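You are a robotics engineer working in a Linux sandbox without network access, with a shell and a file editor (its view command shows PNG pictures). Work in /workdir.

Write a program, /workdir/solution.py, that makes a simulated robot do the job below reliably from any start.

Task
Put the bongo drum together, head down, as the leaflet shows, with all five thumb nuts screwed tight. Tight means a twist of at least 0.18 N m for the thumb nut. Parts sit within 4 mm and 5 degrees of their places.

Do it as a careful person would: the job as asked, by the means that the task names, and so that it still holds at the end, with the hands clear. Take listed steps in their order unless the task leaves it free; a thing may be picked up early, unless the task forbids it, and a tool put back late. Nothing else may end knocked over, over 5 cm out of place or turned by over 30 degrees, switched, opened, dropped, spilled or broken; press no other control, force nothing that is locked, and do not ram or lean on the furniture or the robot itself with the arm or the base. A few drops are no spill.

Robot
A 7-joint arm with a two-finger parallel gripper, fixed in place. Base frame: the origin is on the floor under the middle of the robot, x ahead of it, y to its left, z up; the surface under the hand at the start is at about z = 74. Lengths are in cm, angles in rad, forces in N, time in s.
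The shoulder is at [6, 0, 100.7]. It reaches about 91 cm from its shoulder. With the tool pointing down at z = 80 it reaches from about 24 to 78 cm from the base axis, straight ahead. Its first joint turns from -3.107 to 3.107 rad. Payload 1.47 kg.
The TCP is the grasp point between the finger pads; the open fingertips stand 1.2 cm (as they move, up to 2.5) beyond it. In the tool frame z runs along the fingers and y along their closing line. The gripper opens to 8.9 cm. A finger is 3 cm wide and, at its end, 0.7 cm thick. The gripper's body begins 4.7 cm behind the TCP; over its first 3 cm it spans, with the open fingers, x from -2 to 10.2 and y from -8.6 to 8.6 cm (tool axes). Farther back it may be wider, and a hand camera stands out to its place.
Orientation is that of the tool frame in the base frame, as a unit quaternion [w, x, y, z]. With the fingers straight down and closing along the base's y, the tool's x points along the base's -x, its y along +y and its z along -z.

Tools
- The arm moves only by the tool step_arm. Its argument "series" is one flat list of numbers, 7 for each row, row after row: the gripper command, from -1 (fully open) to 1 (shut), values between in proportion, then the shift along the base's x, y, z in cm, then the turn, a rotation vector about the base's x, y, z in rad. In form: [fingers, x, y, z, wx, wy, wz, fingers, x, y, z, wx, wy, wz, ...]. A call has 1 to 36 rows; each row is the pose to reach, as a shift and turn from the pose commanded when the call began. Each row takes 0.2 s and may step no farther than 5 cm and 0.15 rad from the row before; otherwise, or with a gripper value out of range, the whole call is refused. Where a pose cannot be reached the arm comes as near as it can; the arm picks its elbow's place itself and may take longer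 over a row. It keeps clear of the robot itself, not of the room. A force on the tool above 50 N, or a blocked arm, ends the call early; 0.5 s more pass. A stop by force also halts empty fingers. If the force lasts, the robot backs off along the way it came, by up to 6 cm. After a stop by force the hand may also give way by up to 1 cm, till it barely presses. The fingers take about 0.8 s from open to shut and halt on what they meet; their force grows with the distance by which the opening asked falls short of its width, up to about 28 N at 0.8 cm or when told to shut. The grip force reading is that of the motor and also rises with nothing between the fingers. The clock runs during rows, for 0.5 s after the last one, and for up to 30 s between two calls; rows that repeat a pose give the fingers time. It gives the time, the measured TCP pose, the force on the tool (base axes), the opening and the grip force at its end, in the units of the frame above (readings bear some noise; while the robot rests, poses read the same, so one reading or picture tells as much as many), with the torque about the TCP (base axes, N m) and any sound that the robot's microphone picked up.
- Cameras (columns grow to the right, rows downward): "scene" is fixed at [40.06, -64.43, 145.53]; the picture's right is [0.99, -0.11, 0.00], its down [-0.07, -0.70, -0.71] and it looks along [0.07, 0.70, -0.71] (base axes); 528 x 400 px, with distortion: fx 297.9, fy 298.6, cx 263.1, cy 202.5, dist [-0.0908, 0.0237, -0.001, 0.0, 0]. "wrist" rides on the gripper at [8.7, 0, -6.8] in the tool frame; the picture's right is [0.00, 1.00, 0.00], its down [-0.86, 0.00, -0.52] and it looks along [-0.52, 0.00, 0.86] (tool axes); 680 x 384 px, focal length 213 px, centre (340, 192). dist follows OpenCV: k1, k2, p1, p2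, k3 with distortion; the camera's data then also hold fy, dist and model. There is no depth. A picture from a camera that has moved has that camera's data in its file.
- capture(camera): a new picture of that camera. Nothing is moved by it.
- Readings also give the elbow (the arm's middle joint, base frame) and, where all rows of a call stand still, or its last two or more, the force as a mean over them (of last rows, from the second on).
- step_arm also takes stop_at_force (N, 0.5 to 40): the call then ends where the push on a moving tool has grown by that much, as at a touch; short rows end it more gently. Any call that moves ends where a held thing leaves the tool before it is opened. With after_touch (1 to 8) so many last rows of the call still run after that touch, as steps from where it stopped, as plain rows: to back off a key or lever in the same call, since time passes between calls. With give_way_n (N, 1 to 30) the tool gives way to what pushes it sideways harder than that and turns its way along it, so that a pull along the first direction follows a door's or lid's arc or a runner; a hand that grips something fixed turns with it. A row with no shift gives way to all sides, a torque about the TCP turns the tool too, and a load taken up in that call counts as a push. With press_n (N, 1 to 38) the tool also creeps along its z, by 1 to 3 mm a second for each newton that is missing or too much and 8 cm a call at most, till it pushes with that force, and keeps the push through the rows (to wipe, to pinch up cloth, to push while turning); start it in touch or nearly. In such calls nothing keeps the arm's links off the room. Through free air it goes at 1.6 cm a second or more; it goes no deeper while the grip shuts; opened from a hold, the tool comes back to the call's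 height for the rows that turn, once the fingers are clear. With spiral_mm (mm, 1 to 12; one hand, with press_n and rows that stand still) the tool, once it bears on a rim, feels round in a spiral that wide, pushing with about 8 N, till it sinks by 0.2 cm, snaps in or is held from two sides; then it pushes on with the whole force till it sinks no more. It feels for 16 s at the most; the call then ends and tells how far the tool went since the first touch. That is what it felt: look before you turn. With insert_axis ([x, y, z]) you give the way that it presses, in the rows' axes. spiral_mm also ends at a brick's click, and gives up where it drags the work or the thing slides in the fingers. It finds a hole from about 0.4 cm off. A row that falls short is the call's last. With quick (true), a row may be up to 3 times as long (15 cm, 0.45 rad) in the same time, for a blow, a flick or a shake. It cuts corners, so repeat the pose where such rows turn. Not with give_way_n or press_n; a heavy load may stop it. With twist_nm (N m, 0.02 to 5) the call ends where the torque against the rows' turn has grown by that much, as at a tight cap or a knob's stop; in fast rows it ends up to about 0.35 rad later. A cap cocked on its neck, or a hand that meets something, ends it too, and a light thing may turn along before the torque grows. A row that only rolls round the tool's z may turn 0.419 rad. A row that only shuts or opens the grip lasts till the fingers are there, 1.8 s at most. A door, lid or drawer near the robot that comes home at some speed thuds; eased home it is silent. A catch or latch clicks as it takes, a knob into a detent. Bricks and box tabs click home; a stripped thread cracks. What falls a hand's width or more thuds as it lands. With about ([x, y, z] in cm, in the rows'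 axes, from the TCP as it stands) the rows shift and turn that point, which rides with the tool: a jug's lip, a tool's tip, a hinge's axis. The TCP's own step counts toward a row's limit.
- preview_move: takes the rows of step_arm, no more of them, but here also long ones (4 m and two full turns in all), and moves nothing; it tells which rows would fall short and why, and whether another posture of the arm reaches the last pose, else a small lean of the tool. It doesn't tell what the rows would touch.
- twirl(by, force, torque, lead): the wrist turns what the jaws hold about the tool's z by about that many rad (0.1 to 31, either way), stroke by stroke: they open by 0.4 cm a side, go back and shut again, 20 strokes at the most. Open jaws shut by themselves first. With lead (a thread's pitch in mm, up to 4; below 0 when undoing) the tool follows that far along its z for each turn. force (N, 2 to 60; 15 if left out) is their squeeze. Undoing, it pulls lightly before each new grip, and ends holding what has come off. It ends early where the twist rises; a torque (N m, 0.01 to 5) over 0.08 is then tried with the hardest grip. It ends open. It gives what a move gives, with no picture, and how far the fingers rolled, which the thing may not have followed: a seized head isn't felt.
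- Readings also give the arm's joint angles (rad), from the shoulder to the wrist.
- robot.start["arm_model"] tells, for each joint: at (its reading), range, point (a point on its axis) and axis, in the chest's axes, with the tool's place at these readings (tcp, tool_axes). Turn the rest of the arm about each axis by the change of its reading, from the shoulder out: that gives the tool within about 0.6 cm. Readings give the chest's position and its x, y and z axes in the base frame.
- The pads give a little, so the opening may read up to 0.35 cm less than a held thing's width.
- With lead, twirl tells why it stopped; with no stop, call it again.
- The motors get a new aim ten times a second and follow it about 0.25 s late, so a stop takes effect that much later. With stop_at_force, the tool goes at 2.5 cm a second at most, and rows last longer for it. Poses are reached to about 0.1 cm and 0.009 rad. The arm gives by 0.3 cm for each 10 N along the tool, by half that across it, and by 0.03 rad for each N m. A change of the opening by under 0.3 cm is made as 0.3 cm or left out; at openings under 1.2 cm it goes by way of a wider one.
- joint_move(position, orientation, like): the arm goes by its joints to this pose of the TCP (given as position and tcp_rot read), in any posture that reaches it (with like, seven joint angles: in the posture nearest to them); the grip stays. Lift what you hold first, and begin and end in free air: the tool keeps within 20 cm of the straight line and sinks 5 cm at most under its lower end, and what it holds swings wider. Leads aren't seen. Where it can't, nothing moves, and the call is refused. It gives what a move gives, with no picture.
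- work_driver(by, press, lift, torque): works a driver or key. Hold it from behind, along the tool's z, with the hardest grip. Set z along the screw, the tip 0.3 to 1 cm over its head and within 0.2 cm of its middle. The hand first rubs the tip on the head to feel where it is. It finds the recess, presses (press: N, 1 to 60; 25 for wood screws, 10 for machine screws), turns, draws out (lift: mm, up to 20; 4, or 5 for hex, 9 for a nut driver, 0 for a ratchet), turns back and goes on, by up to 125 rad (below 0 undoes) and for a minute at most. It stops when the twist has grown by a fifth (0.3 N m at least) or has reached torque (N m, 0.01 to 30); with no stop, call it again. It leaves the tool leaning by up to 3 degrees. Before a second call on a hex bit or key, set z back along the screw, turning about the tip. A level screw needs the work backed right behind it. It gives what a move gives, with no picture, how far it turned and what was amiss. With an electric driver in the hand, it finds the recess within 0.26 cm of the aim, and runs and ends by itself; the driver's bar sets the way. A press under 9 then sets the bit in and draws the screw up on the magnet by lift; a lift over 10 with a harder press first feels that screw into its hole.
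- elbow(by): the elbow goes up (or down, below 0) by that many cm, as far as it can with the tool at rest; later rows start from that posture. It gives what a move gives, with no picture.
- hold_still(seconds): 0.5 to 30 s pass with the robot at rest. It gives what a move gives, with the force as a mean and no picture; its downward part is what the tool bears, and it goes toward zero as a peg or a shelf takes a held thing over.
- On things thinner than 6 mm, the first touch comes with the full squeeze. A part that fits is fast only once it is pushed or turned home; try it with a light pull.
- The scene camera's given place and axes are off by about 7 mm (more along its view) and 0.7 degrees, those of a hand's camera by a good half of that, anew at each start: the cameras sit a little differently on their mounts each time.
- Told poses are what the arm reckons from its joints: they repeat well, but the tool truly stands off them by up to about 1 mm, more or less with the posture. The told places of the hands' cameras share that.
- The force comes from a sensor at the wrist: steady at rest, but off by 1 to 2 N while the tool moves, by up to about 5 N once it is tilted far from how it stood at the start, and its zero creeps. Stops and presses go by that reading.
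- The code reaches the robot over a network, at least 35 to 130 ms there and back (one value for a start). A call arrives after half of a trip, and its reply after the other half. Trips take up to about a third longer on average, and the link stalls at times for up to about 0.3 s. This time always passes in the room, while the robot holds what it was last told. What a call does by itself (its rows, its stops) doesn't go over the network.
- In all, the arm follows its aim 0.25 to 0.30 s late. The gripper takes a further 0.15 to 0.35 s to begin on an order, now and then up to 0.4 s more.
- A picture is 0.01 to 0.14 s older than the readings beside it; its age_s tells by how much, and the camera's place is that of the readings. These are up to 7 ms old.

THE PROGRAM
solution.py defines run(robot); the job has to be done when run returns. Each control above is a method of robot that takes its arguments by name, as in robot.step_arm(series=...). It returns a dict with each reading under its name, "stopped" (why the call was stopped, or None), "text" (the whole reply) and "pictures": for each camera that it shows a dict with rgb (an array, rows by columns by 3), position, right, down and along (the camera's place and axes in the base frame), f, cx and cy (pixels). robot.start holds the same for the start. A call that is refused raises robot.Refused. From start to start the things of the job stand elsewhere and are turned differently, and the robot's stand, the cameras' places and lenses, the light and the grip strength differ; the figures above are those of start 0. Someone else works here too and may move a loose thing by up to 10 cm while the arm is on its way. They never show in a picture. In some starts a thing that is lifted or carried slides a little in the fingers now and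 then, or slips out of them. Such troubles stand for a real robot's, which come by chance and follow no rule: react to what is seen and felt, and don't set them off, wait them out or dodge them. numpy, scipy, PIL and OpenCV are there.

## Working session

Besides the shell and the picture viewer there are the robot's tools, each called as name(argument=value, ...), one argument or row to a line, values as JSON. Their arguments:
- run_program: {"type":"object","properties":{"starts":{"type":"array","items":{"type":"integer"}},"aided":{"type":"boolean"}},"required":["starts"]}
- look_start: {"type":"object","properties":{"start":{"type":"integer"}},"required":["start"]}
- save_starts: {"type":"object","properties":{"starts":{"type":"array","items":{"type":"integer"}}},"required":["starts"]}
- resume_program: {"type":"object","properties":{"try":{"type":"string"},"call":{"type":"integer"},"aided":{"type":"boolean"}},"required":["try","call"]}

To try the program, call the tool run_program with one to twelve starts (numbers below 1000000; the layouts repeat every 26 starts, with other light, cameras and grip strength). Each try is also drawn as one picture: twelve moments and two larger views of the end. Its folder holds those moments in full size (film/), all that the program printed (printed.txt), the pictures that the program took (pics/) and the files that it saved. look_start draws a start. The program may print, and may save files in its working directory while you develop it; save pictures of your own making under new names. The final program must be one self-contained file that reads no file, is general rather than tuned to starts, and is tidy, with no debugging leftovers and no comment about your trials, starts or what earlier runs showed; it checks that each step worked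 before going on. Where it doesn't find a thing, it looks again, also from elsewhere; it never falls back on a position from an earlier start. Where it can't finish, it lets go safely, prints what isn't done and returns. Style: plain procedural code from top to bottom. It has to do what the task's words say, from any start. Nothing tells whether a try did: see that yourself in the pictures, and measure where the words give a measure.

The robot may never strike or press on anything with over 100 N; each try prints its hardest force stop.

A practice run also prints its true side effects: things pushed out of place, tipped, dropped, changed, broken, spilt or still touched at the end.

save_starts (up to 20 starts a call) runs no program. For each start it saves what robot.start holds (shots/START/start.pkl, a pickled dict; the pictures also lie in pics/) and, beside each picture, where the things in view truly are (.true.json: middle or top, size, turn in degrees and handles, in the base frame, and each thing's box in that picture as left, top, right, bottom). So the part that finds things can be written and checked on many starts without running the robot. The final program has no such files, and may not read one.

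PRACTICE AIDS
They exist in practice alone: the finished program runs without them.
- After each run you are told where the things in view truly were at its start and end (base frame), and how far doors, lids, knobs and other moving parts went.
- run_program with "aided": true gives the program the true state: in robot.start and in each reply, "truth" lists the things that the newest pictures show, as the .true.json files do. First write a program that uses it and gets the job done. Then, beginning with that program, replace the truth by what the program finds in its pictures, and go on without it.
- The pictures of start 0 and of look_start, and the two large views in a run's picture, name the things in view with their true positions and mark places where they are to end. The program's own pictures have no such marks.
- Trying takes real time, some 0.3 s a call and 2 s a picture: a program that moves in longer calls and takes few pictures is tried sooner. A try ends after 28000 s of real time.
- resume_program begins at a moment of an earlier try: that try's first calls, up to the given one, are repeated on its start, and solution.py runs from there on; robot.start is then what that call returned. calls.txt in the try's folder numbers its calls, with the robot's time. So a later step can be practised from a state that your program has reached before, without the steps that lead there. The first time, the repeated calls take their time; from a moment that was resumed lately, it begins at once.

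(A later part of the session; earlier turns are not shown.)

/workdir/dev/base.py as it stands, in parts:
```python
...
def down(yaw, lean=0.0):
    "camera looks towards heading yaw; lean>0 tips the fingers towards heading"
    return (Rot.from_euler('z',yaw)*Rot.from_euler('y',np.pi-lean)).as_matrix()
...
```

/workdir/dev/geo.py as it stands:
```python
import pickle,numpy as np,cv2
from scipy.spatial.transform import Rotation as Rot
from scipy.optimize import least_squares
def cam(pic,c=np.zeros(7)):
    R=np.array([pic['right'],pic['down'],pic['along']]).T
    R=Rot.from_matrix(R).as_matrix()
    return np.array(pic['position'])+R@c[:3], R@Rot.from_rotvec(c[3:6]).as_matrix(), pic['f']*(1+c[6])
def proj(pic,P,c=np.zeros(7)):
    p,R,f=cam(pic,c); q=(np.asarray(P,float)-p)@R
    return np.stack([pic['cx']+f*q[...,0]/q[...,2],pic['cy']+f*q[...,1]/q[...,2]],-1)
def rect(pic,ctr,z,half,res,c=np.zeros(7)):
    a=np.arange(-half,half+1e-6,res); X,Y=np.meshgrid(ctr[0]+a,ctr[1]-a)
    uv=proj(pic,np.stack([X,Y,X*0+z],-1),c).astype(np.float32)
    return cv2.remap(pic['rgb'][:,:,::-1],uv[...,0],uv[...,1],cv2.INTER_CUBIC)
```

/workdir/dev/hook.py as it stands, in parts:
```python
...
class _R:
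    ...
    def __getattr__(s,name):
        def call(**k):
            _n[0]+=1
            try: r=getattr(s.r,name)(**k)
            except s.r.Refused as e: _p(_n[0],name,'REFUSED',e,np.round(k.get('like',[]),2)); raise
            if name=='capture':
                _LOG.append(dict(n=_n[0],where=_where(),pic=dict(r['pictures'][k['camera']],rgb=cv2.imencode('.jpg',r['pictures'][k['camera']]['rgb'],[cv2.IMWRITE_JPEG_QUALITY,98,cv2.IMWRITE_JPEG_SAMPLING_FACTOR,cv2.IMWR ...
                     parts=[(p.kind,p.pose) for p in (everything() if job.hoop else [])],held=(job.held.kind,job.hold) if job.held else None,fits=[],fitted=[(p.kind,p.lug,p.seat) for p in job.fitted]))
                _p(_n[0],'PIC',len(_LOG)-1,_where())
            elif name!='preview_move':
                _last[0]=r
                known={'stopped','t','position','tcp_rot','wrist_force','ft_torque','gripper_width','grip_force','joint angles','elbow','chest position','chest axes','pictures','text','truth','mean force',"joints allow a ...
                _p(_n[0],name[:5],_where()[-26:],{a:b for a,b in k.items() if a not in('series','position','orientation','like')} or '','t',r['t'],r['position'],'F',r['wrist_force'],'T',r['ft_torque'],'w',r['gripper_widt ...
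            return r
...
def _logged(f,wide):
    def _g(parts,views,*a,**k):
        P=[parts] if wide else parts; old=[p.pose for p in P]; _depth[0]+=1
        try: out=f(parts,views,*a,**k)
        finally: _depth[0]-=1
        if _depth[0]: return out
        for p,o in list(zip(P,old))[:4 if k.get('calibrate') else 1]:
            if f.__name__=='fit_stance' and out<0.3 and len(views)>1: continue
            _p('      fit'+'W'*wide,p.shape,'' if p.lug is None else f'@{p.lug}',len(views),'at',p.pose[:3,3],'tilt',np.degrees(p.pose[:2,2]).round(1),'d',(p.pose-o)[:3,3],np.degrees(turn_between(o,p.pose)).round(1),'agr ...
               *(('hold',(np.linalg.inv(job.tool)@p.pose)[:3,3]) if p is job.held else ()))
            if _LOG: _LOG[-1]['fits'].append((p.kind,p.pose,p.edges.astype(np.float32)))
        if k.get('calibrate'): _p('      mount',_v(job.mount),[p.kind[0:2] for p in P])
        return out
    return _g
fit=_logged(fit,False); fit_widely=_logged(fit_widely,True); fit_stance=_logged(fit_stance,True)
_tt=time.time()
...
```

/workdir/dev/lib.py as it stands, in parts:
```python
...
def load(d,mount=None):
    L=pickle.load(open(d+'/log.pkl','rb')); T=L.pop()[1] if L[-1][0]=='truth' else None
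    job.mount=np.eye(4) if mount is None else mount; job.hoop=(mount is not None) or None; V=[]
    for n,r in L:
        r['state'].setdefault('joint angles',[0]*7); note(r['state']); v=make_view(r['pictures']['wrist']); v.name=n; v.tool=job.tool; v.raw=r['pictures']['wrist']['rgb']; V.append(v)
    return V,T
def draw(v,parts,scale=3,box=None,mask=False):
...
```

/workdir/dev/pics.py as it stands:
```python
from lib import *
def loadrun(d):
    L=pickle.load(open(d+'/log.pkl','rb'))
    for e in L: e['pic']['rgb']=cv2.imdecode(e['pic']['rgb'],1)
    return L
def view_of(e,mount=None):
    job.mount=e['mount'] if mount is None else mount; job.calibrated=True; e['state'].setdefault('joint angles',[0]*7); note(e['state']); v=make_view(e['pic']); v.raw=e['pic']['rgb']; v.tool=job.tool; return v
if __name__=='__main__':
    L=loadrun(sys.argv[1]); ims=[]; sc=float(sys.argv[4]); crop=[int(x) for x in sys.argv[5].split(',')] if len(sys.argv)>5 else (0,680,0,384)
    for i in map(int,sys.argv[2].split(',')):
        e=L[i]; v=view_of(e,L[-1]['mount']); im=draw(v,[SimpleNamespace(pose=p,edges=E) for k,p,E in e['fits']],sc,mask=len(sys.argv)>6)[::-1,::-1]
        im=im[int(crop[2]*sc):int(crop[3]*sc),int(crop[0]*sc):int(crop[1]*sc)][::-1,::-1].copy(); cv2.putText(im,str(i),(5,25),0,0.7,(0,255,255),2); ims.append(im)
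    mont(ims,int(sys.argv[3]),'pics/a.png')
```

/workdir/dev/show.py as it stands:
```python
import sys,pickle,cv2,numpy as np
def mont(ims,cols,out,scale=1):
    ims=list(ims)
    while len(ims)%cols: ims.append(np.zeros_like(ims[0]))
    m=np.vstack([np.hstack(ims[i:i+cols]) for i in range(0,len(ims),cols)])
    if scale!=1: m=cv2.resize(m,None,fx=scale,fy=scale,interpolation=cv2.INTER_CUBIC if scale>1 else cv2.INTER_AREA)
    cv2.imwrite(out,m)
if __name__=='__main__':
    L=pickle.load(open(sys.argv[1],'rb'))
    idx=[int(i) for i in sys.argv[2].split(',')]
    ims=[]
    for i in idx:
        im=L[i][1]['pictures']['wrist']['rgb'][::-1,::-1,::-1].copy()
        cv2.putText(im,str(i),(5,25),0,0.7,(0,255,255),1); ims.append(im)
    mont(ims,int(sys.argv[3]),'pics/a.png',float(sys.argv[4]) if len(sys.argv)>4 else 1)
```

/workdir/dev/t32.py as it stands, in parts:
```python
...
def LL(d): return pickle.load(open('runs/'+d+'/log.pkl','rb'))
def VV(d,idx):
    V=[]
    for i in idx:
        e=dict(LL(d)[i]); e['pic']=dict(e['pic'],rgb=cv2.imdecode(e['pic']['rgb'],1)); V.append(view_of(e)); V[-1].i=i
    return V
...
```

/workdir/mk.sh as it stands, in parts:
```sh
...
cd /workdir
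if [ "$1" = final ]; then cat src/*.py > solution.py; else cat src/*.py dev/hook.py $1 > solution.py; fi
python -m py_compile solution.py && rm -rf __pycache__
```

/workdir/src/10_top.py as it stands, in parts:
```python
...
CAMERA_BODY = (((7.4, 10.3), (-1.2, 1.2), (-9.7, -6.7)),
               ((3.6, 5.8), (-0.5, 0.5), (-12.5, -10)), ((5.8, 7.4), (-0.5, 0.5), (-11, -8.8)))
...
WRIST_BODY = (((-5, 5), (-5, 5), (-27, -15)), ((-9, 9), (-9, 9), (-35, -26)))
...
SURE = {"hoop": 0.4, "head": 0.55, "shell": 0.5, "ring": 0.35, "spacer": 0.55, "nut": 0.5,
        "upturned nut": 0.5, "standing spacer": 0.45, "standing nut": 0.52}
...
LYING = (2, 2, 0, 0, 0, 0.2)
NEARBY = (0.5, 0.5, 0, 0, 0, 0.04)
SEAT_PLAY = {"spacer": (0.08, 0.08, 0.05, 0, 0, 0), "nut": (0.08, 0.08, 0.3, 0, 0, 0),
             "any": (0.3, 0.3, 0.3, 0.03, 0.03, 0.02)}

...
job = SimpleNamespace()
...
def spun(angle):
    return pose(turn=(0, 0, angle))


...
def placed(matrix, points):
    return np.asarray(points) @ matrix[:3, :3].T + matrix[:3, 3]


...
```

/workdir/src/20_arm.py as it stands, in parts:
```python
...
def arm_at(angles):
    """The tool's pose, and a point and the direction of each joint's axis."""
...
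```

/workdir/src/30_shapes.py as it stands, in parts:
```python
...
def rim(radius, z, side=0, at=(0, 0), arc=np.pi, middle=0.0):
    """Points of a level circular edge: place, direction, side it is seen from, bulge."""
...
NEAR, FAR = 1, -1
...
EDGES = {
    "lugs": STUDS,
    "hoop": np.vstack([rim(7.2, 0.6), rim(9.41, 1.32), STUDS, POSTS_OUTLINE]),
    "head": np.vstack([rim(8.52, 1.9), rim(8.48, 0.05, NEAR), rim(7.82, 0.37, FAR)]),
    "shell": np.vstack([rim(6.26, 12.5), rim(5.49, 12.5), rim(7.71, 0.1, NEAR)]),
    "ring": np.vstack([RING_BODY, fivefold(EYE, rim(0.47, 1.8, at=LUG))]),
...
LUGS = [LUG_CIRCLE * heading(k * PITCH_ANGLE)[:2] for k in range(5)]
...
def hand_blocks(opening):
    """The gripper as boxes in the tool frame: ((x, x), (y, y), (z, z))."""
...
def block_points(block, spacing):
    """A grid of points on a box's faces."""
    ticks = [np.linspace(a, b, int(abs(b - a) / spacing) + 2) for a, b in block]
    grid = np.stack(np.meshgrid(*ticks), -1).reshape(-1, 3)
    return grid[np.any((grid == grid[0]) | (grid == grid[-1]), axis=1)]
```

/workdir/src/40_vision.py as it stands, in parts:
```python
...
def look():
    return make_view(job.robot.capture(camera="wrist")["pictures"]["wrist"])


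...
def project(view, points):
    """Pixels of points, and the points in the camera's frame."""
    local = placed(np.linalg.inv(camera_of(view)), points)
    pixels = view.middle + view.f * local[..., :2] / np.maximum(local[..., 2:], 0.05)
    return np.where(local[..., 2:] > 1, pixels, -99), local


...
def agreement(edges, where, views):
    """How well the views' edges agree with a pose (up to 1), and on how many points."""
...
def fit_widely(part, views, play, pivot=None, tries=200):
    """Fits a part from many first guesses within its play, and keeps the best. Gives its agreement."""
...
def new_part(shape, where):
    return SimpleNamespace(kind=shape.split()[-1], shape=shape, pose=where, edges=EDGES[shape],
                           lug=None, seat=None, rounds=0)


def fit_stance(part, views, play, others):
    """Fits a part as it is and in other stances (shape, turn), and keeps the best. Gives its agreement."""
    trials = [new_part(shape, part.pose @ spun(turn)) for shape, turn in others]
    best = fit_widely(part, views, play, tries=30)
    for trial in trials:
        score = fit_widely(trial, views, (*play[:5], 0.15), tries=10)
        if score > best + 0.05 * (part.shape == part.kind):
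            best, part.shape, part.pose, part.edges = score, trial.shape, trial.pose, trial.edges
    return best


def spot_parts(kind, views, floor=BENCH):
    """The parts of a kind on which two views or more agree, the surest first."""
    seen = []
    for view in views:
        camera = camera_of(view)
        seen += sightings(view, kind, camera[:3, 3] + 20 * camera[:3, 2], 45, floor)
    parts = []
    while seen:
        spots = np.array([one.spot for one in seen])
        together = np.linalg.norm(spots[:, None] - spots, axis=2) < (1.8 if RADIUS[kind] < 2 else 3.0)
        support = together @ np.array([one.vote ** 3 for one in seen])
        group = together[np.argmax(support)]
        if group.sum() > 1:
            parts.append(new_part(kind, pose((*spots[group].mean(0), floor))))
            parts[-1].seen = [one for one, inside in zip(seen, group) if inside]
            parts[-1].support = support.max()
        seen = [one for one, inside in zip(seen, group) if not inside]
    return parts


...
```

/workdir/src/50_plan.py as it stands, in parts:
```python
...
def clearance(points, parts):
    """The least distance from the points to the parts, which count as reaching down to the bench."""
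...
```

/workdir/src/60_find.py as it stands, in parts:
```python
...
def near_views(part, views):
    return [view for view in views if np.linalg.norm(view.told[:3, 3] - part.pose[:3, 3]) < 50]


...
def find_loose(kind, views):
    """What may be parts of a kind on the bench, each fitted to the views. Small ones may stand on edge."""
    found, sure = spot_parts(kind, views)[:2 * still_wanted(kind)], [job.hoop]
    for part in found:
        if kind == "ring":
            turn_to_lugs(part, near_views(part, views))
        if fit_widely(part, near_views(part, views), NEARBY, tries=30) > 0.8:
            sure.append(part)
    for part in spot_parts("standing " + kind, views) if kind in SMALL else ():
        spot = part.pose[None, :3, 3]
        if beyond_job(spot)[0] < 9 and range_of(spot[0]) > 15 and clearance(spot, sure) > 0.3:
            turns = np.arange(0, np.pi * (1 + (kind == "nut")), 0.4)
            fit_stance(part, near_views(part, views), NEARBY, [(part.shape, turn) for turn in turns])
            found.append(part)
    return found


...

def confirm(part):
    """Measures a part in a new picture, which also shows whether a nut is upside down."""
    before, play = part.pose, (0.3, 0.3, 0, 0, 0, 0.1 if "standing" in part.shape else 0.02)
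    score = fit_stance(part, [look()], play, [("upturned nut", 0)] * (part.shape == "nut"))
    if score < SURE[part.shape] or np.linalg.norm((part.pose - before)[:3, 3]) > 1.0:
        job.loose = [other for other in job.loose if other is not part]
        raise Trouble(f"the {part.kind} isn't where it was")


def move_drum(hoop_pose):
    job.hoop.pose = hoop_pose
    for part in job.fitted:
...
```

View /workdir/pics/a.png

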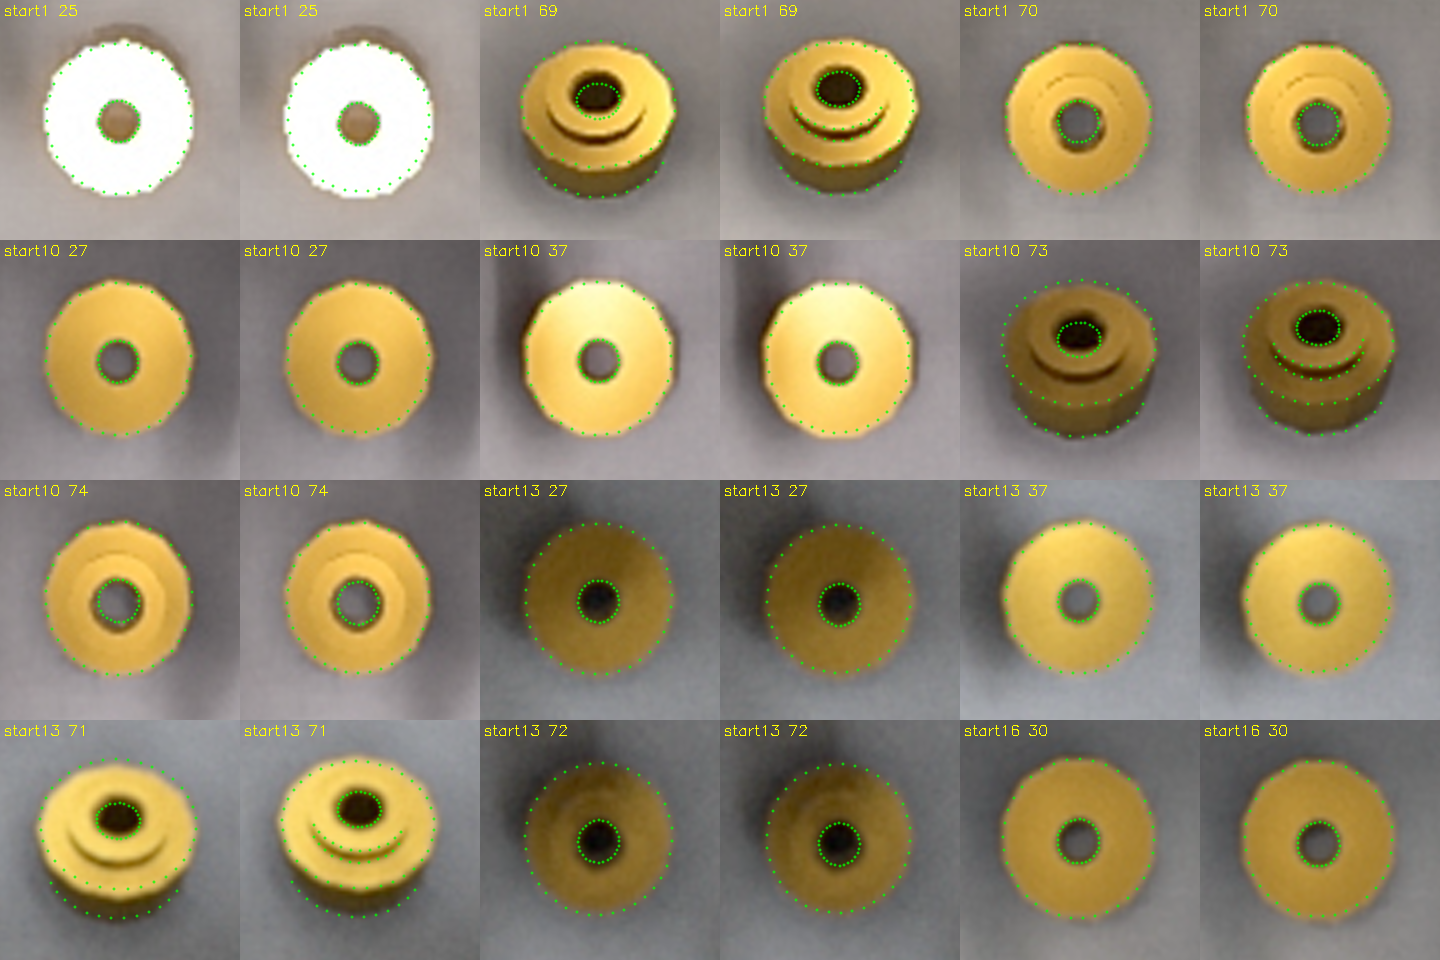

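```bash
cd /workdir && cat > dev/t37.py <<'E'
# boss-arc test
from t32 import *
import glob
BOSS=np.vstack([rim(0.85,1.5,NEAR),rim(0.85,1.1,NEAR)])
R=[]; ims=[]
for d in sorted(glob.glob('runs/018_*')+glob.glob('runs/016_*')):
    d=d[5:]; L=LL(d); n=0
    for i,e in enumerate(L):
        if 'confirm' in e['where'] and e['fits'] and e['fits'][0][0]=='nut' and len(e['fits'][0][2]) in(len(EDGES['nut']),len(EDGES['upturned nut'])):
            v=VV(d,[i])[0]; P=e['fits'][0][1]; a=new_part('nut',P); b=new_part('upturned nut',P); play=(.3,.3,0,0,0,.02); lean=np.arcsin(v.tool[2,0])
            if lean>.9: continue
            sa=fit_widely(a,[v],play,tries=30); sb=fit_widely(b,[v],play,tries=30)
            if max(sa,sb)<.5: continue
            s,n=agreement(BOSS,b.pose,[v]); R.append((s,d,i,lean,sa,sb,n,agreement(BOSS,a.pose,[v])[0],draw(v,[b],4,(240,240))))
R.sort(key=lambda r:-r[0]); print(len(R))
for r in R[:24]+R[-3:]: print('boss %.2f %s %d lean %.1f flat %.2f up %.2f n%d bossA %.2f'%r[:8])
mont([r[8] for r in R[:24]],6,'pics/a.png')
E
python dev/t37.py
```

```text
90
boss 0.80 018_start1 69 lean 0.0 flat 0.80 up 0.92 n24 bossA 0.55
boss 0.78 018_start18 73 lean 0.0 flat 0.80 up 0.92 n24 bossA 0.55
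boss 0.78 018_start13 71 lean 0.0 flat 0.86 up 0.92 n24 bossA 0.77
boss 0.78 018_start2 73 lean -0.0 flat 0.76 up 0.89 n24 bossA 0.60
boss 0.64 018_start10 73 lean -0.0 flat 0.76 up 0.84 n26 bossA 0.33
boss 0.63 016_start4 142 lean 0.0 flat 0.61 up 0.78 n24 bossA 0.12
boss 0.49 018_start24 71 lean 0.0 flat 0.71 up 0.73 n24 bossA 0.12
boss 0.39 018_start21 69 lean 0.0 flat 0.69 up 0.70 n24 bossA 0.02
boss 0.38 016_start8 167 lean -0.4 flat 0.48 up 0.71 n28 bossA -0.07
boss 0.33 018_start21 25 lean -0.6 flat 0.81 up 0.48 n26 bossA 0.33
boss 0.32 018_start19 28 lean -0.6 flat 0.84 up 0.47 n28 bossA 0.31
boss 0.32 018_start4 33 lean -0.6 flat 0.87 up 0.47 n28 bossA 0.31
boss 0.30 018_start21 35 lean -0.6 flat 0.81 up 0.47 n26 bossA 0.30
boss 0.23 016_start12 101 lean 0.0 flat 0.91 up 0.70 n24 bossA 0.17
boss 0.23 018_start16 25 lean -0.6 flat 0.87 up 0.44 n26 bossA 0.22
boss 0.22 016_start4 150 lean 0.1 flat 0.88 up 0.70 n24 bossA 0.17
boss 0.22 018_start1 35 lean -0.6 flat 0.85 up 0.48 n28 bossA 0.21
boss 0.16 016_start25 157 lean -0.0 flat 0.83 up 0.58 n24 bossA 0.13
boss 0.13 016_start19 122 lean -0.0 flat 0.86 up 0.61 n24 bossA 0.03
boss 0.12 018_start1 86 lean 0.0 flat 0.88 up 0.64 n24 bossA 0.09
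boss 0.10 016_start17 125 lean 0.0 flat 0.81 up 0.52 n24 bossA 0.10
boss 0.10 018_start21 75 lean 0.0 flat 0.79 up 0.55 n26 bossA 0.07
boss 0.10 016_start15 118 lean -0.0 flat 0.86 up 0.64 n24 bossA 0.05
boss 0.09 016_start15 126 lean 0.0 flat 0.86 up 0.63 n24 bossA 0.08
boss -0.19 018_start10 84 lean -0.0 flat 0.91 up 0.57 n24 bossA -0.17
boss -0.19 016_start6 94 lean 0.0 flat 0.91 up 0.58 n24 bossA -0.15
boss -0.23 016_start17 115 lean -0.0 flat 0.89 up 0.55 n24 bossA -0.22
```

View /workdir/pics/a.png

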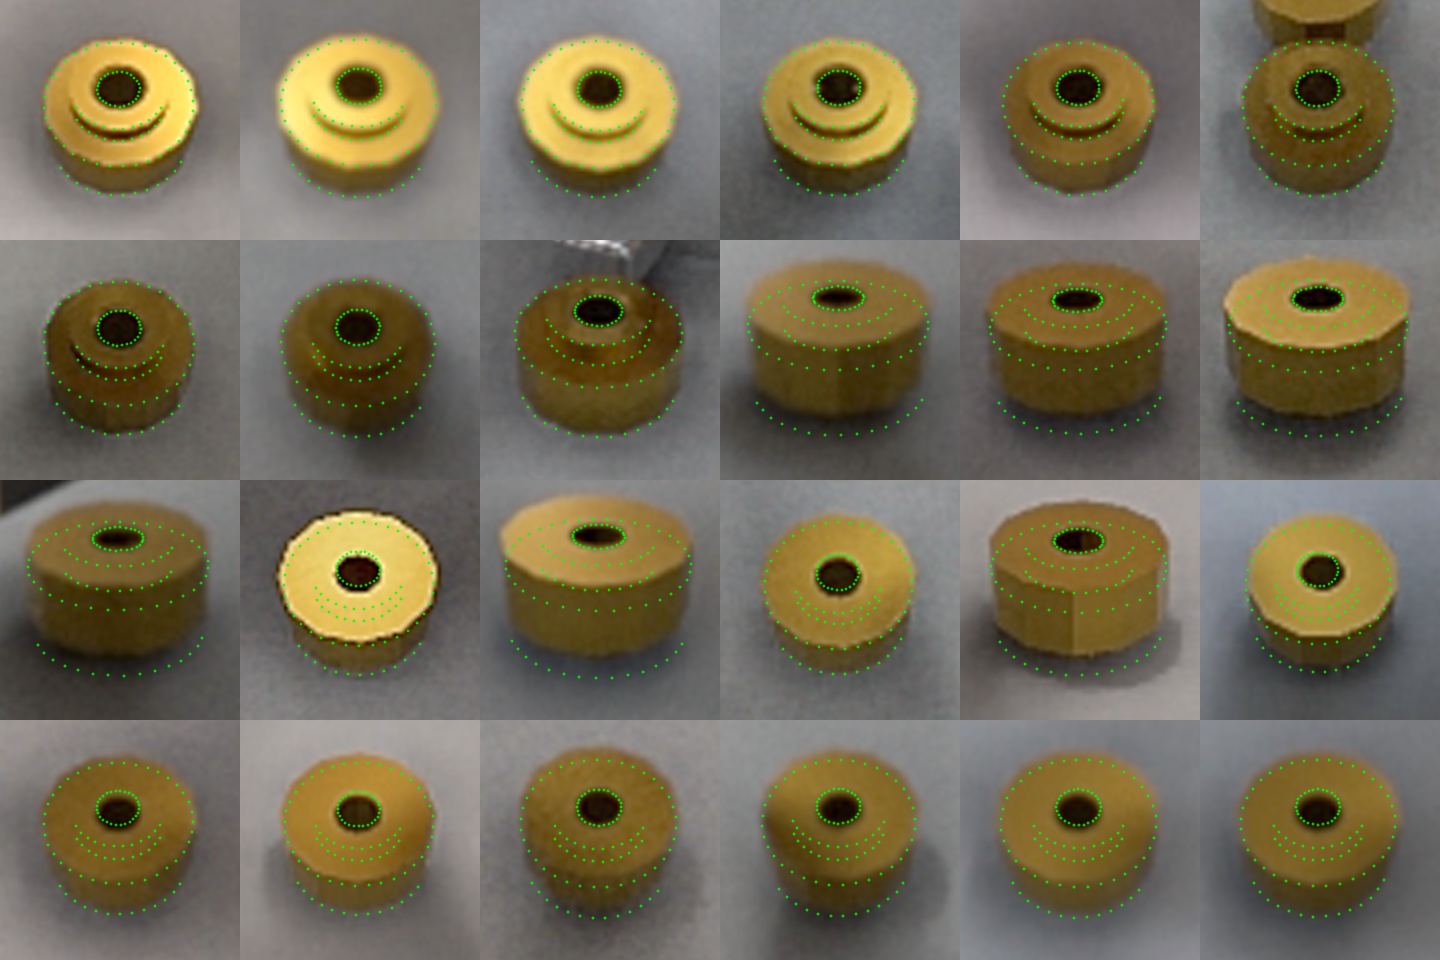

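```bash
cd /workdir && python - <<'E'
def sub(f,a,b):
    s=open(f).read(); assert s.count(a)==1,(f,a,s.count(a)); open(f,'w').write(s.replace(a,b))
def between(f,a,b,new):
    s=open(f).read(); i=s.index(a); j=s.index(b,i); open(f,'w').write(s[:i]+new+s[j:])
F='src/60_find.py'; V='src/40_vision.py'; H='dev/hook.py'
between(V,'def fit_stance','def spot_parts','')
sub(F,'''            turns = np.arange(0, np.pi * (1 + (kind == "nut")), 0.4)
            fit_stance(part, near_views(part, views), NEARBY, [(part.shape, turn) for turn in turns])
            found.append(part)
''','''            turns = np.arange(0, 2 * np.pi if kind == "nut" else np.pi, 0.4)
            found.append(max((new_part(part.shape, part.pose @ spun(turn)) for turn in turns),
                             key=lambda trial: fit_widely(trial, near_views(part, views), STANDING, tries=8)))
''')
between(F,'def confirm','    if score < SURE[part.shape] or','''def confirm(part):
    """Measures a part in a new picture. Seen at a slant, the boss of a nut shows if it is upside down."""
    before, views = part.pose, [look()]
    play = STANDING if "standing" in part.shape else (0.3, 0.3, 0, 0, 0, 0.02)
    score = fit_widely(part, views, play, tries=30)
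    if part.shape == "nut" and job.tool[2, 0] < 0.35:
        other = new_part("upturned nut", before)
        upturned = fit_widely(other, views, play, tries=30)
        if upturned > score - 0.08:
            score, part.shape, part.pose, part.edges = upturned, other.shape, other.pose, other.edges
''')
sub('src/10_top.py','''NEARBY = (0.5, 0.5, 0, 0, 0, 0.04)
''','''NEARBY = (0.5, 0.5, 0, 0, 0, 0.04)
STANDING = (0.3, 0.3, 0, 0, 0, 0.12)
''')
sub(H,"; fit_stance=_logged(fit_stance,True)","")
sub(H,"if f.__name__=='fit_stance' and out<0.3 and len(views)>1: continue","if 'standing' in p.shape and len(views)>1 and out<(0.7 if p.kind=='nut' else 0.42): continue")
E
grep -E "^[0-9]+ " runs/018_start21/out.txt | python -c "
import sys,re,numpy as np
for l in sys.stdin:
    m=re.search(r' F (\[[^]]*\])',l)
    if m and np.linalg.norm(eval(m.group(1))[:2])>1.3: print(l[:150].strip())
"; python - <<'E'
import pickle,numpy as np
L=pickle.load(open('/workdir/runs/018_start21/log.pkl','rb')); last=None
for e in L:
    for t in e['truth'] or []:
        if t['name']=='drum hoop':
            k=str(t)[:200]
            if k[:90]!=last: print(e['n'],e['where'],k); last=k[:90]
E
```

```text
55 joint wn>carry>cross>move_joints  t 98.9 [51.24, 12.04, 95.94] F [0.0, 2.3, 0.7] T [-0.12, 0.06, -0.23] w 1.89 q [0.79, -0.11, -0.18, 2.42, -1.3, 1
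56 step_ _over>set_down>travel>move {'stop_at_force': 5} t 106.6 [51.47, 12.15, 80.6] F [0.0, 2.4, 0.8] T [-0.13, 0.08, -0.24] w 1.89 q [0.76, 0.31, -
57 step_ er>set_down>feel_down>move {'stop_at_force': 3.0} t 109.3 [51.31, 12.14, 76.66] F [-0.1, 2.4, 2.0] T [-0.11, 0.1, -0.24] w 1.85 q [0.75, 0.44
58 step_ et_down>let_go>set_fingers  t 110.5 [51.31, 12.14, 76.65] F [0.2, 2.3, 1.1] T [-0.09, 0.12, -0.24] w 3.15 q [0.75, 0.44, -0.16, 2.35, -1.6, 0
59 step_ ll_over>set_down>rise>move  t 111.7 [51.29, 12.11, 80.58] F [-0.1, 2.1, 0.6] T [-0.12, 0.06, -0.2] w 3.15 q [0.75, 0.31, -0.16, 2.4, -1.54, 0
60 step_ r>set_down>rise>go_up>move  t 113.3 [51.28, 12.12, 96.1] F [0.1, 2.2, 0.7] T [-0.12, 0.09, -0.24] w 3.15 q [0.74, -0.1, -0.13, 2.42, -1.3, 1.
61 joint ws_round>cross>move_joints  t 114.8 [52.53, 11.94, 96.19] F [-0.1, 1.5, -0.5] T [-0.19, -0.01, -0.04] w 3.15 q [0.22, 0.05, 0.26, 2.06, -0.63
82 joint wn>carry>cross>move_joints  t 164.9 [48.47, 17.94, 95.91] F [0.0, 1.9, 0.2] T [-0.09, 0.07, -0.19] w 2.59 q [0.85, -0.05, -0.06, 2.35, -1.18,
83 step_ _over>set_down>travel>move {'stop_at_force': 5} t 171.8 [48.46, 17.97, 80.63] F [-0.1, 2.3, 0.3] T [-0.12, 0.07, -0.22] w 2.59 q [0.93, 0.34,
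84 step_ er>set_down>feel_down>move {'stop_at_force': 3.0} t 174.5 [48.46, 18.06, 76.63] F [-0.3, 2.3, 1.2] T [-0.08, 0.1, -0.2] w 2.59 q [0.92, 0.46,
85 step_ et_down>let_go>set_fingers  t 175.8 [48.46, 18.06, 76.62] F [-0.2, 2.3, 0.9] T [-0.11, 0.08, -0.21] w 3.92 q [0.92, 0.46, -0.17, 2.31, -1.42,
86 step_ ll_over>set_down>rise>move  t 177.0 [48.43, 18.05, 80.67] F [0.0, 2.2, 0.6] T [-0.13, 0.06, -0.23] w 3.92 q [0.92, 0.34, -0.16, 2.35, -1.37,
87 step_ r>set_down>rise>go_up>move  t 178.6 [48.4, 18.07, 95.98] F [0.0, 2.3, 0.5] T [-0.15, 0.05, -0.23] w 3.92 q [0.92, -0.05, -0.12, 2.35, -1.18,
109 step_ er>set_down>feel_down>move {'stop_at_force': 3.0} t 231.1 [50.85, 15.75, 76.93] F [-0.2, -1.4, 0.5] T [0.1, -0.02, -0.08] w 2.59 q [0.45, 0.
127 step_ take>close_on>move  t 271.0 [28.49, -36.0, 80.17] F [-0.7, -1.1, 0.1] T [0.12, -0.08, -0.11] w 4.41 q [-0.98, 0.57, -0.01, 1.75, -0.04, 1.44
132 joint wn>carry>cross>move_joints  t 280.7 [43.47, -26.76, 97.31] F [-0.7, -1.2, -1.0] T [0.14, -0.03, -0.07] w 2.59 q [-0.72, 0.32, 0.4, 1.68, -0.
134 joint wn>carry>cross>move_joints  t 284.9 [57.47, 6.01, 95.96] F [-0.2, 2.4, 0.5] T [-0.1, 0.09, -0.22] w 2.59 q [0.13, -0.02, 0.23, 2.34, -1.43,
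135 step_ _over>set_down>travel>move {'stop_at_force': 5} t 291.8 [57.41, 6.02, 80.62] F [-0.3, 2.1, 0.5] T [-0.07, 0.08, -0.19] w 2.59 q [0.17, 0.37,
136 step_ er>set_down>feel_down>move {'stop_at_force': 3.0} t 294.5 [57.53, 5.99, 76.62] F [-0.7, 2.2, 1.1] T [-0.09, 0.06, -0.17] w 2.59 q [0.18, 0.4
137 step_ et_down>let_go>set_fingers  t 295.7 [57.59, 6.08, 76.65] F [1.9, 3.7, 1.0] T [-0.13, 0.13, -0.26] w 3.88 q [0.18, 0.49, 0.2, 2.26, -1.85, 0.
138 step_ ll_over>set_down>rise>move  t 297.0 [57.48, 5.95, 80.63] F [-0.3, 2.1, 0.8] T [-0.1, 0.05, -0.19] w 3.92 q [0.16, 0.37, 0.21, 2.31, -1.78, 0
139 step_ r>set_down>rise>go_up>move  t 299.3 [57.5, 6.04, 95.91] F [-0.4, 2.1, 0.8] T [-0.11, 0.05, -0.19] w 3.92 q [0.14, -0.02, 0.23, 2.34, -1.43,
140 joint ws_round>cross>move_joints  t 300.6 [58.34, 6.06, 95.97] F [-0.1, 1.5, 0.5] T [-0.12, 0.02, -0.07] w 3.92 q [-0.07, 0.12, 0.45, 2.07, -0.95,
152 joint close_on>cross>move_joints  t 329.1 [55.69, 9.36, 96.1] F [-0.2, 1.4, 0.2] T [-0.14, -0.01, -0.06] w 3.92 q [0.06, 0.09, 0.42, 2.09, -0.9, 1
153 joint close_on>cross>move_joints  t 331.5 [53.44, 10.89, 95.95] F [-0.2, 2.2, 1.0] T [-0.1, 0.08, -0.21] w 3.92 q [0.6, -0.07, -0.06, 2.39, -1.33,
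154 step_ take>close_on>travel>move {'stop_at_force': 8} t 338.4 [53.49, 10.78, 80.75] F [-0.2, 2.3, 0.9] T [-0.1, 0.07, -0.22] w 3.92 q [0.69, 0.33,
156 step_ take>close_on>move  t 339.5 [53.32, 10.79, 79.72] F [-0.4, 2.1, 0.9] T [-0.09, 0.06, -0.17] w 3.92 q [0.7, 0.36, -0.17, 2.36, -1.62, 0.85, 2
157 step_ ke>close_on>feel_down>move {'stop_at_force': 4.0} t 341.7 [53.45, 10.78, 76.73] F [-0.5, 2.3, 0.8] T [-0.12, 0.04, -0.19] w 3.92 q [0.69, 0.
158 step_ take>close_on>set_fingers  t 343.1 [53.45, 10.81, 76.72] F [-0.2, 2.2, 1.0] T [-0.1, 0.07, -0.19] w 1.96 q [0.69, 0.45, -0.17, 2.32, -1.66,
159 step_ take>move  t 344.4 [53.43, 10.74, 80.73] F [-0.1, 2.6, 1.1] T [-0.12, 0.1, -0.26] w 1.96 q [0.69, 0.32, -0.17, 2.37, -1.61, 0.85, 2.59]
160 step_ >set_down>carry>go_up>move  t 346.7 [53.44, 10.75, 96.43] F [-0.3, 2.4, 0.8] T [-0.13, 0.07, -0.22] w 1.96 q [0.68, -0.08, -0.14, 2.39, -1.3
3 survey>sweep>look {'name': 'drum hoop', 'centre': [46.4, -6.8, 82.4], 'size': [22.1, 21.0, 16.8], 'yaw': -93.0, 'tilt': 0, 'foot_top_z': [74.0, 90.8]}
238 take>check_hold>look {'name': 'drum hoop', 'centre': [46.3, -6.9, 82.4], 'size': [22.1, 21.0, 16.8], 'yaw': -92.0, 'tilt': 0, 'foot_top_z': [74.0, 90.8]}
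```

```bash
cd /workdir && cat > /tmp/g.py <<'E'
import sys; sys.path.insert(0,'/workdir/dev')
from t32 import *
L=LL('018_start21'); job.robot=SimpleNamespace(start=pickle.load(open('shots/21/start.pkl','rb')))
e=[e for e in L if e['n']<137][-1]; P=[new_part(k,p) for k,p in e['parts']]
T=arm_at([0.18,0.49,0.2,2.26,-1.85,0.0,0])[0]
import re
l=[l for l in open('runs/018_start21/out.txt') if l.startswith('137 ')][0]; q=eval(re.search(r' q (\[[^]]*\])',l).group(1)); T=arm_at(q)[0]; T[:3,3]=(57.59,6.08,76.65); print(T)
for b in hand_blocks(3.9)+list(CAMERA_BODY)+list(WRIST_BODY):
    pts=placed(T,block_points(b,0.3)); g=[clearance(pts,[p]) for p in P]; print(np.round(b,1).tolist(),P[np.argmin(g)].kind,round(min(g),2),'z',pts[:,2].min().round(1))
print(placed(np.linalg.inv(T),placed(P[0].pose,[(*l,z) for l in LUGS for z in (8,13,16.8)])).round(1))
E
python /tmp/g.py
```

```text
[[ 0.413 -0.626  0.662 57.59 ]
 [-0.34  -0.78  -0.526  6.08 ]
 [ 0.845 -0.008 -0.535 76.65 ]
 [ 0.     0.     0.     1.   ]]
[[-2.0, 2.8], [-5.0, 5.0], [-9.0, -4.7]] hoop 1.85 z 77.4
[[-3.6, 3.6], [-5.0, 5.0], [-15.0, -9.0]] hoop 2.11 z 78.4
[[-5.3, -3.6], [-1.5, 1.5], [-11.6, -8.3]] nut 1.48 z 76.6
[[-1.5, 1.5], [-2.0, -2.8], [1.9, 2.4]] hoop 10.0 z 74.1
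[[-1.5, 1.5], [-2.0, -3.3], [-1.1, 1.9]] spacer 2.52 z 74.4
[[-1.5, 1.5], [-2.0, -4.4], [-2.4, -1.1]] spacer 2.16 z 76.0
[[-1.5, 1.5], [-2.0, -5.6], [-6.6, -2.4]] spacer 2.16 z 76.7
[[-1.5, 1.5], [2.0, 2.8], [1.9, 2.4]] hoop 5.51 z 74.1
[[-1.5, 1.5], [2.0, 3.3], [-1.1, 1.9]] spacer 3.58 z 74.3
[[-1.5, 1.5], [2.0, 4.4], [-2.4, -1.1]] hoop 2.87 z 75.9
[[-1.5, 1.5], [2.0, 5.6], [-6.6, -2.4]] hoop 1.22 z 76.6
[[7.4, 10.3], [-1.2, 1.2], [-9.7, -6.7]] hoop 10.0 z 86.5
[[3.6, 5.8], [-0.5, 0.5], [-12.5, -10.0]] hoop 10.0 z 85.0
[[5.8, 7.4], [-0.5, 0.5], [-11.0, -8.8]] hoop 10.0 z 86.3
[[-5, 5], [-5, 5], [-27, -15]] hoop 5.6 z 80.4
[[-9, 9], [-9, 9], [-35, -26]] hoop 10.0 z 82.9
[[  8.4  11.4   3.1]
 [ 12.6  11.3   0.5]
 [ 15.9  11.3  -1.6]
 [  2.2   7.6  -6.7]
 [  6.4   7.5  -9.3]
 [  9.6   7.5 -11.4]
 [ -1.6  17.4 -12.8]
 [  2.6  17.4 -15.5]
 [  5.8  17.4 -17.5]
 [  2.3  27.3  -6.8]
 [  6.5  27.3  -9.4]
 [  9.7  27.3 -11.5]
 [  8.5  23.6   3.1]
 [ 12.7  23.5   0.4]
 [ 15.9  23.5  -1.6]]
```

```bash
cd /workdir && ls runs/018_start21/film | head -20; cat dev/hand.py | head -40; python - <<'E'
import cv2,glob
print([ (f,cv2.imread(f).shape) for f in sorted(glob.glob('/workdir/runs/018_start21/film/*.png'))[:3]])
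E
```

```text
00_0s.png
01_23s.png
02_42s.png
03_96s.png
04_140s.png
05_172s.png
06_228s.png
07_273s.png
08_344s.png
09_459s.png
10_538s.png
11_647s.png
import sys; sys.path.insert(0,'dev')
from geo import *
from show import mont
L=pickle.load(open('runs/006_start10/log.pkl','rb'))
ims=[]
for i,(n,r) in enumerate(L):
    p=r['pictures']['scene']; st=r['state']; w,x,y,z=st['tcp_rot']; T=Rot.from_quat([x,y,z,w]).as_matrix(); P=np.array(st['position'])
    ax=T[:,1] if i%2==0 else T[:,0]
    res=0.035; a=np.arange(-12,12,res); b=np.arange(-20,4,res); A,B=np.meshgrid(a,b)
    W=P+A[...,None]*ax+B[...,None]*T[:,2]
    Rc=np.array([p['right'],p['down'],p['along']]); K=np.array([[p['f'],0,p['cx']],[0,p['fy'],p['cy']],[0,0,1]])
    uv=cv2.projectPoints((W.reshape(-1,3)-p['position'])@Rc.T,np.zeros(3),np.zeros(3),K,p['dist'])[0].reshape(*A.shape,2).astype(np.float32)
    im=cv2.remap(p['rgb'][:,:,::-1],uv[...,0],uv[...,1],cv2.INTER_CUBIC); im=(255*(im/255.)**0.6).astype(np.uint8)
    for u in range(-12,12):
        for v in range(-20,4): cv2.circle(im,(int((u+12)/res),int((v+20)/res)),2 if u%5==0 and v%5==0 else 0,(0,0,255) if u==0 and v==0 else (0,255,0),-1)
    ims.append(im)
mont(ims,2,'pics/a.png')
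[('/workdir/runs/018_start21/film/00_0s.png', (400, 640, 3)), ('/workdir/runs/018_start21/film/01_23s.png', (400, 640, 3)), ('/workdir/runs/018_start21/film/02_42s.png', (400, 640, 3))]
```

View /workdir/runs/018_start21/film.png

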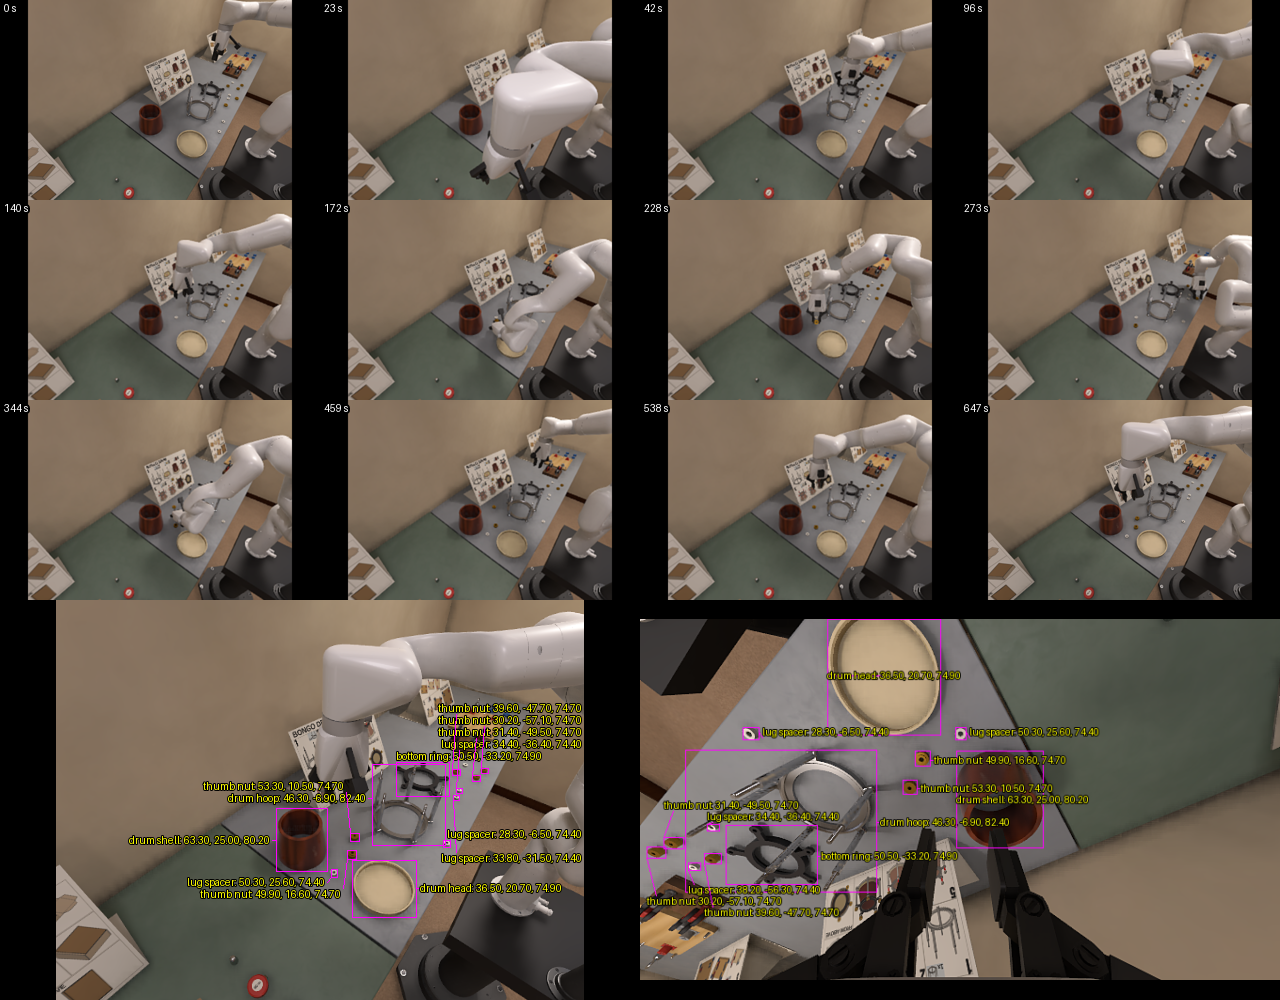

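```bash
cd /workdir && cat > dev/t38.py <<'E'
from t32 import *
L=LL('018_start21'); ims=[]
for w in (8.9,4.4,3.9,2.6):
    c=[i for i,e in enumerate(L) if abs(e['state']['gripper_width']-w)<.12]; i=c[len(c)//2] if w!=4.4 else c[-1]; L[i]['mount']=L[-1]['mount']; v=VV('018_start21',[i])[0]
    res=0.03; a=np.arange(-10,10,res); b=np.arange(-8,3.5,res); A,B=np.meshgrid(a,b)
    im=cv2.remap(v.raw[:,:,::-1],project(v,placed(v.tool,np.dstack([A*0+1.0,A,B])))[0].astype(np.float32),None,cv2.INTER_CUBIC); im=(255*(im/255.)**0.5).astype(np.uint8)
    for u in range(-10,10):
        for z in range(-8,4): cv2.circle(im,(int((u+10)/res),int((z+8)/res)),2 if u%5==0 and z%5==0 else 1,(0,255,0),-1)
    for bl in hand_blocks(job.width)[3:]: cv2.rectangle(im,(int((bl[1][0]+10)/res),int((bl[2][0]+8)/res)),(int((bl[1][1]+10)/res),int((bl[2][1]+8)/res)),(0,0,255))
    cv2.putText(im,'%.1f'%job.width,(5,370),0,0.8,(0,255,255),2); ims.append(im)
mont(ims,2,'pics/a.png')
E
python dev/t38.py
```

```text
(no output)
```

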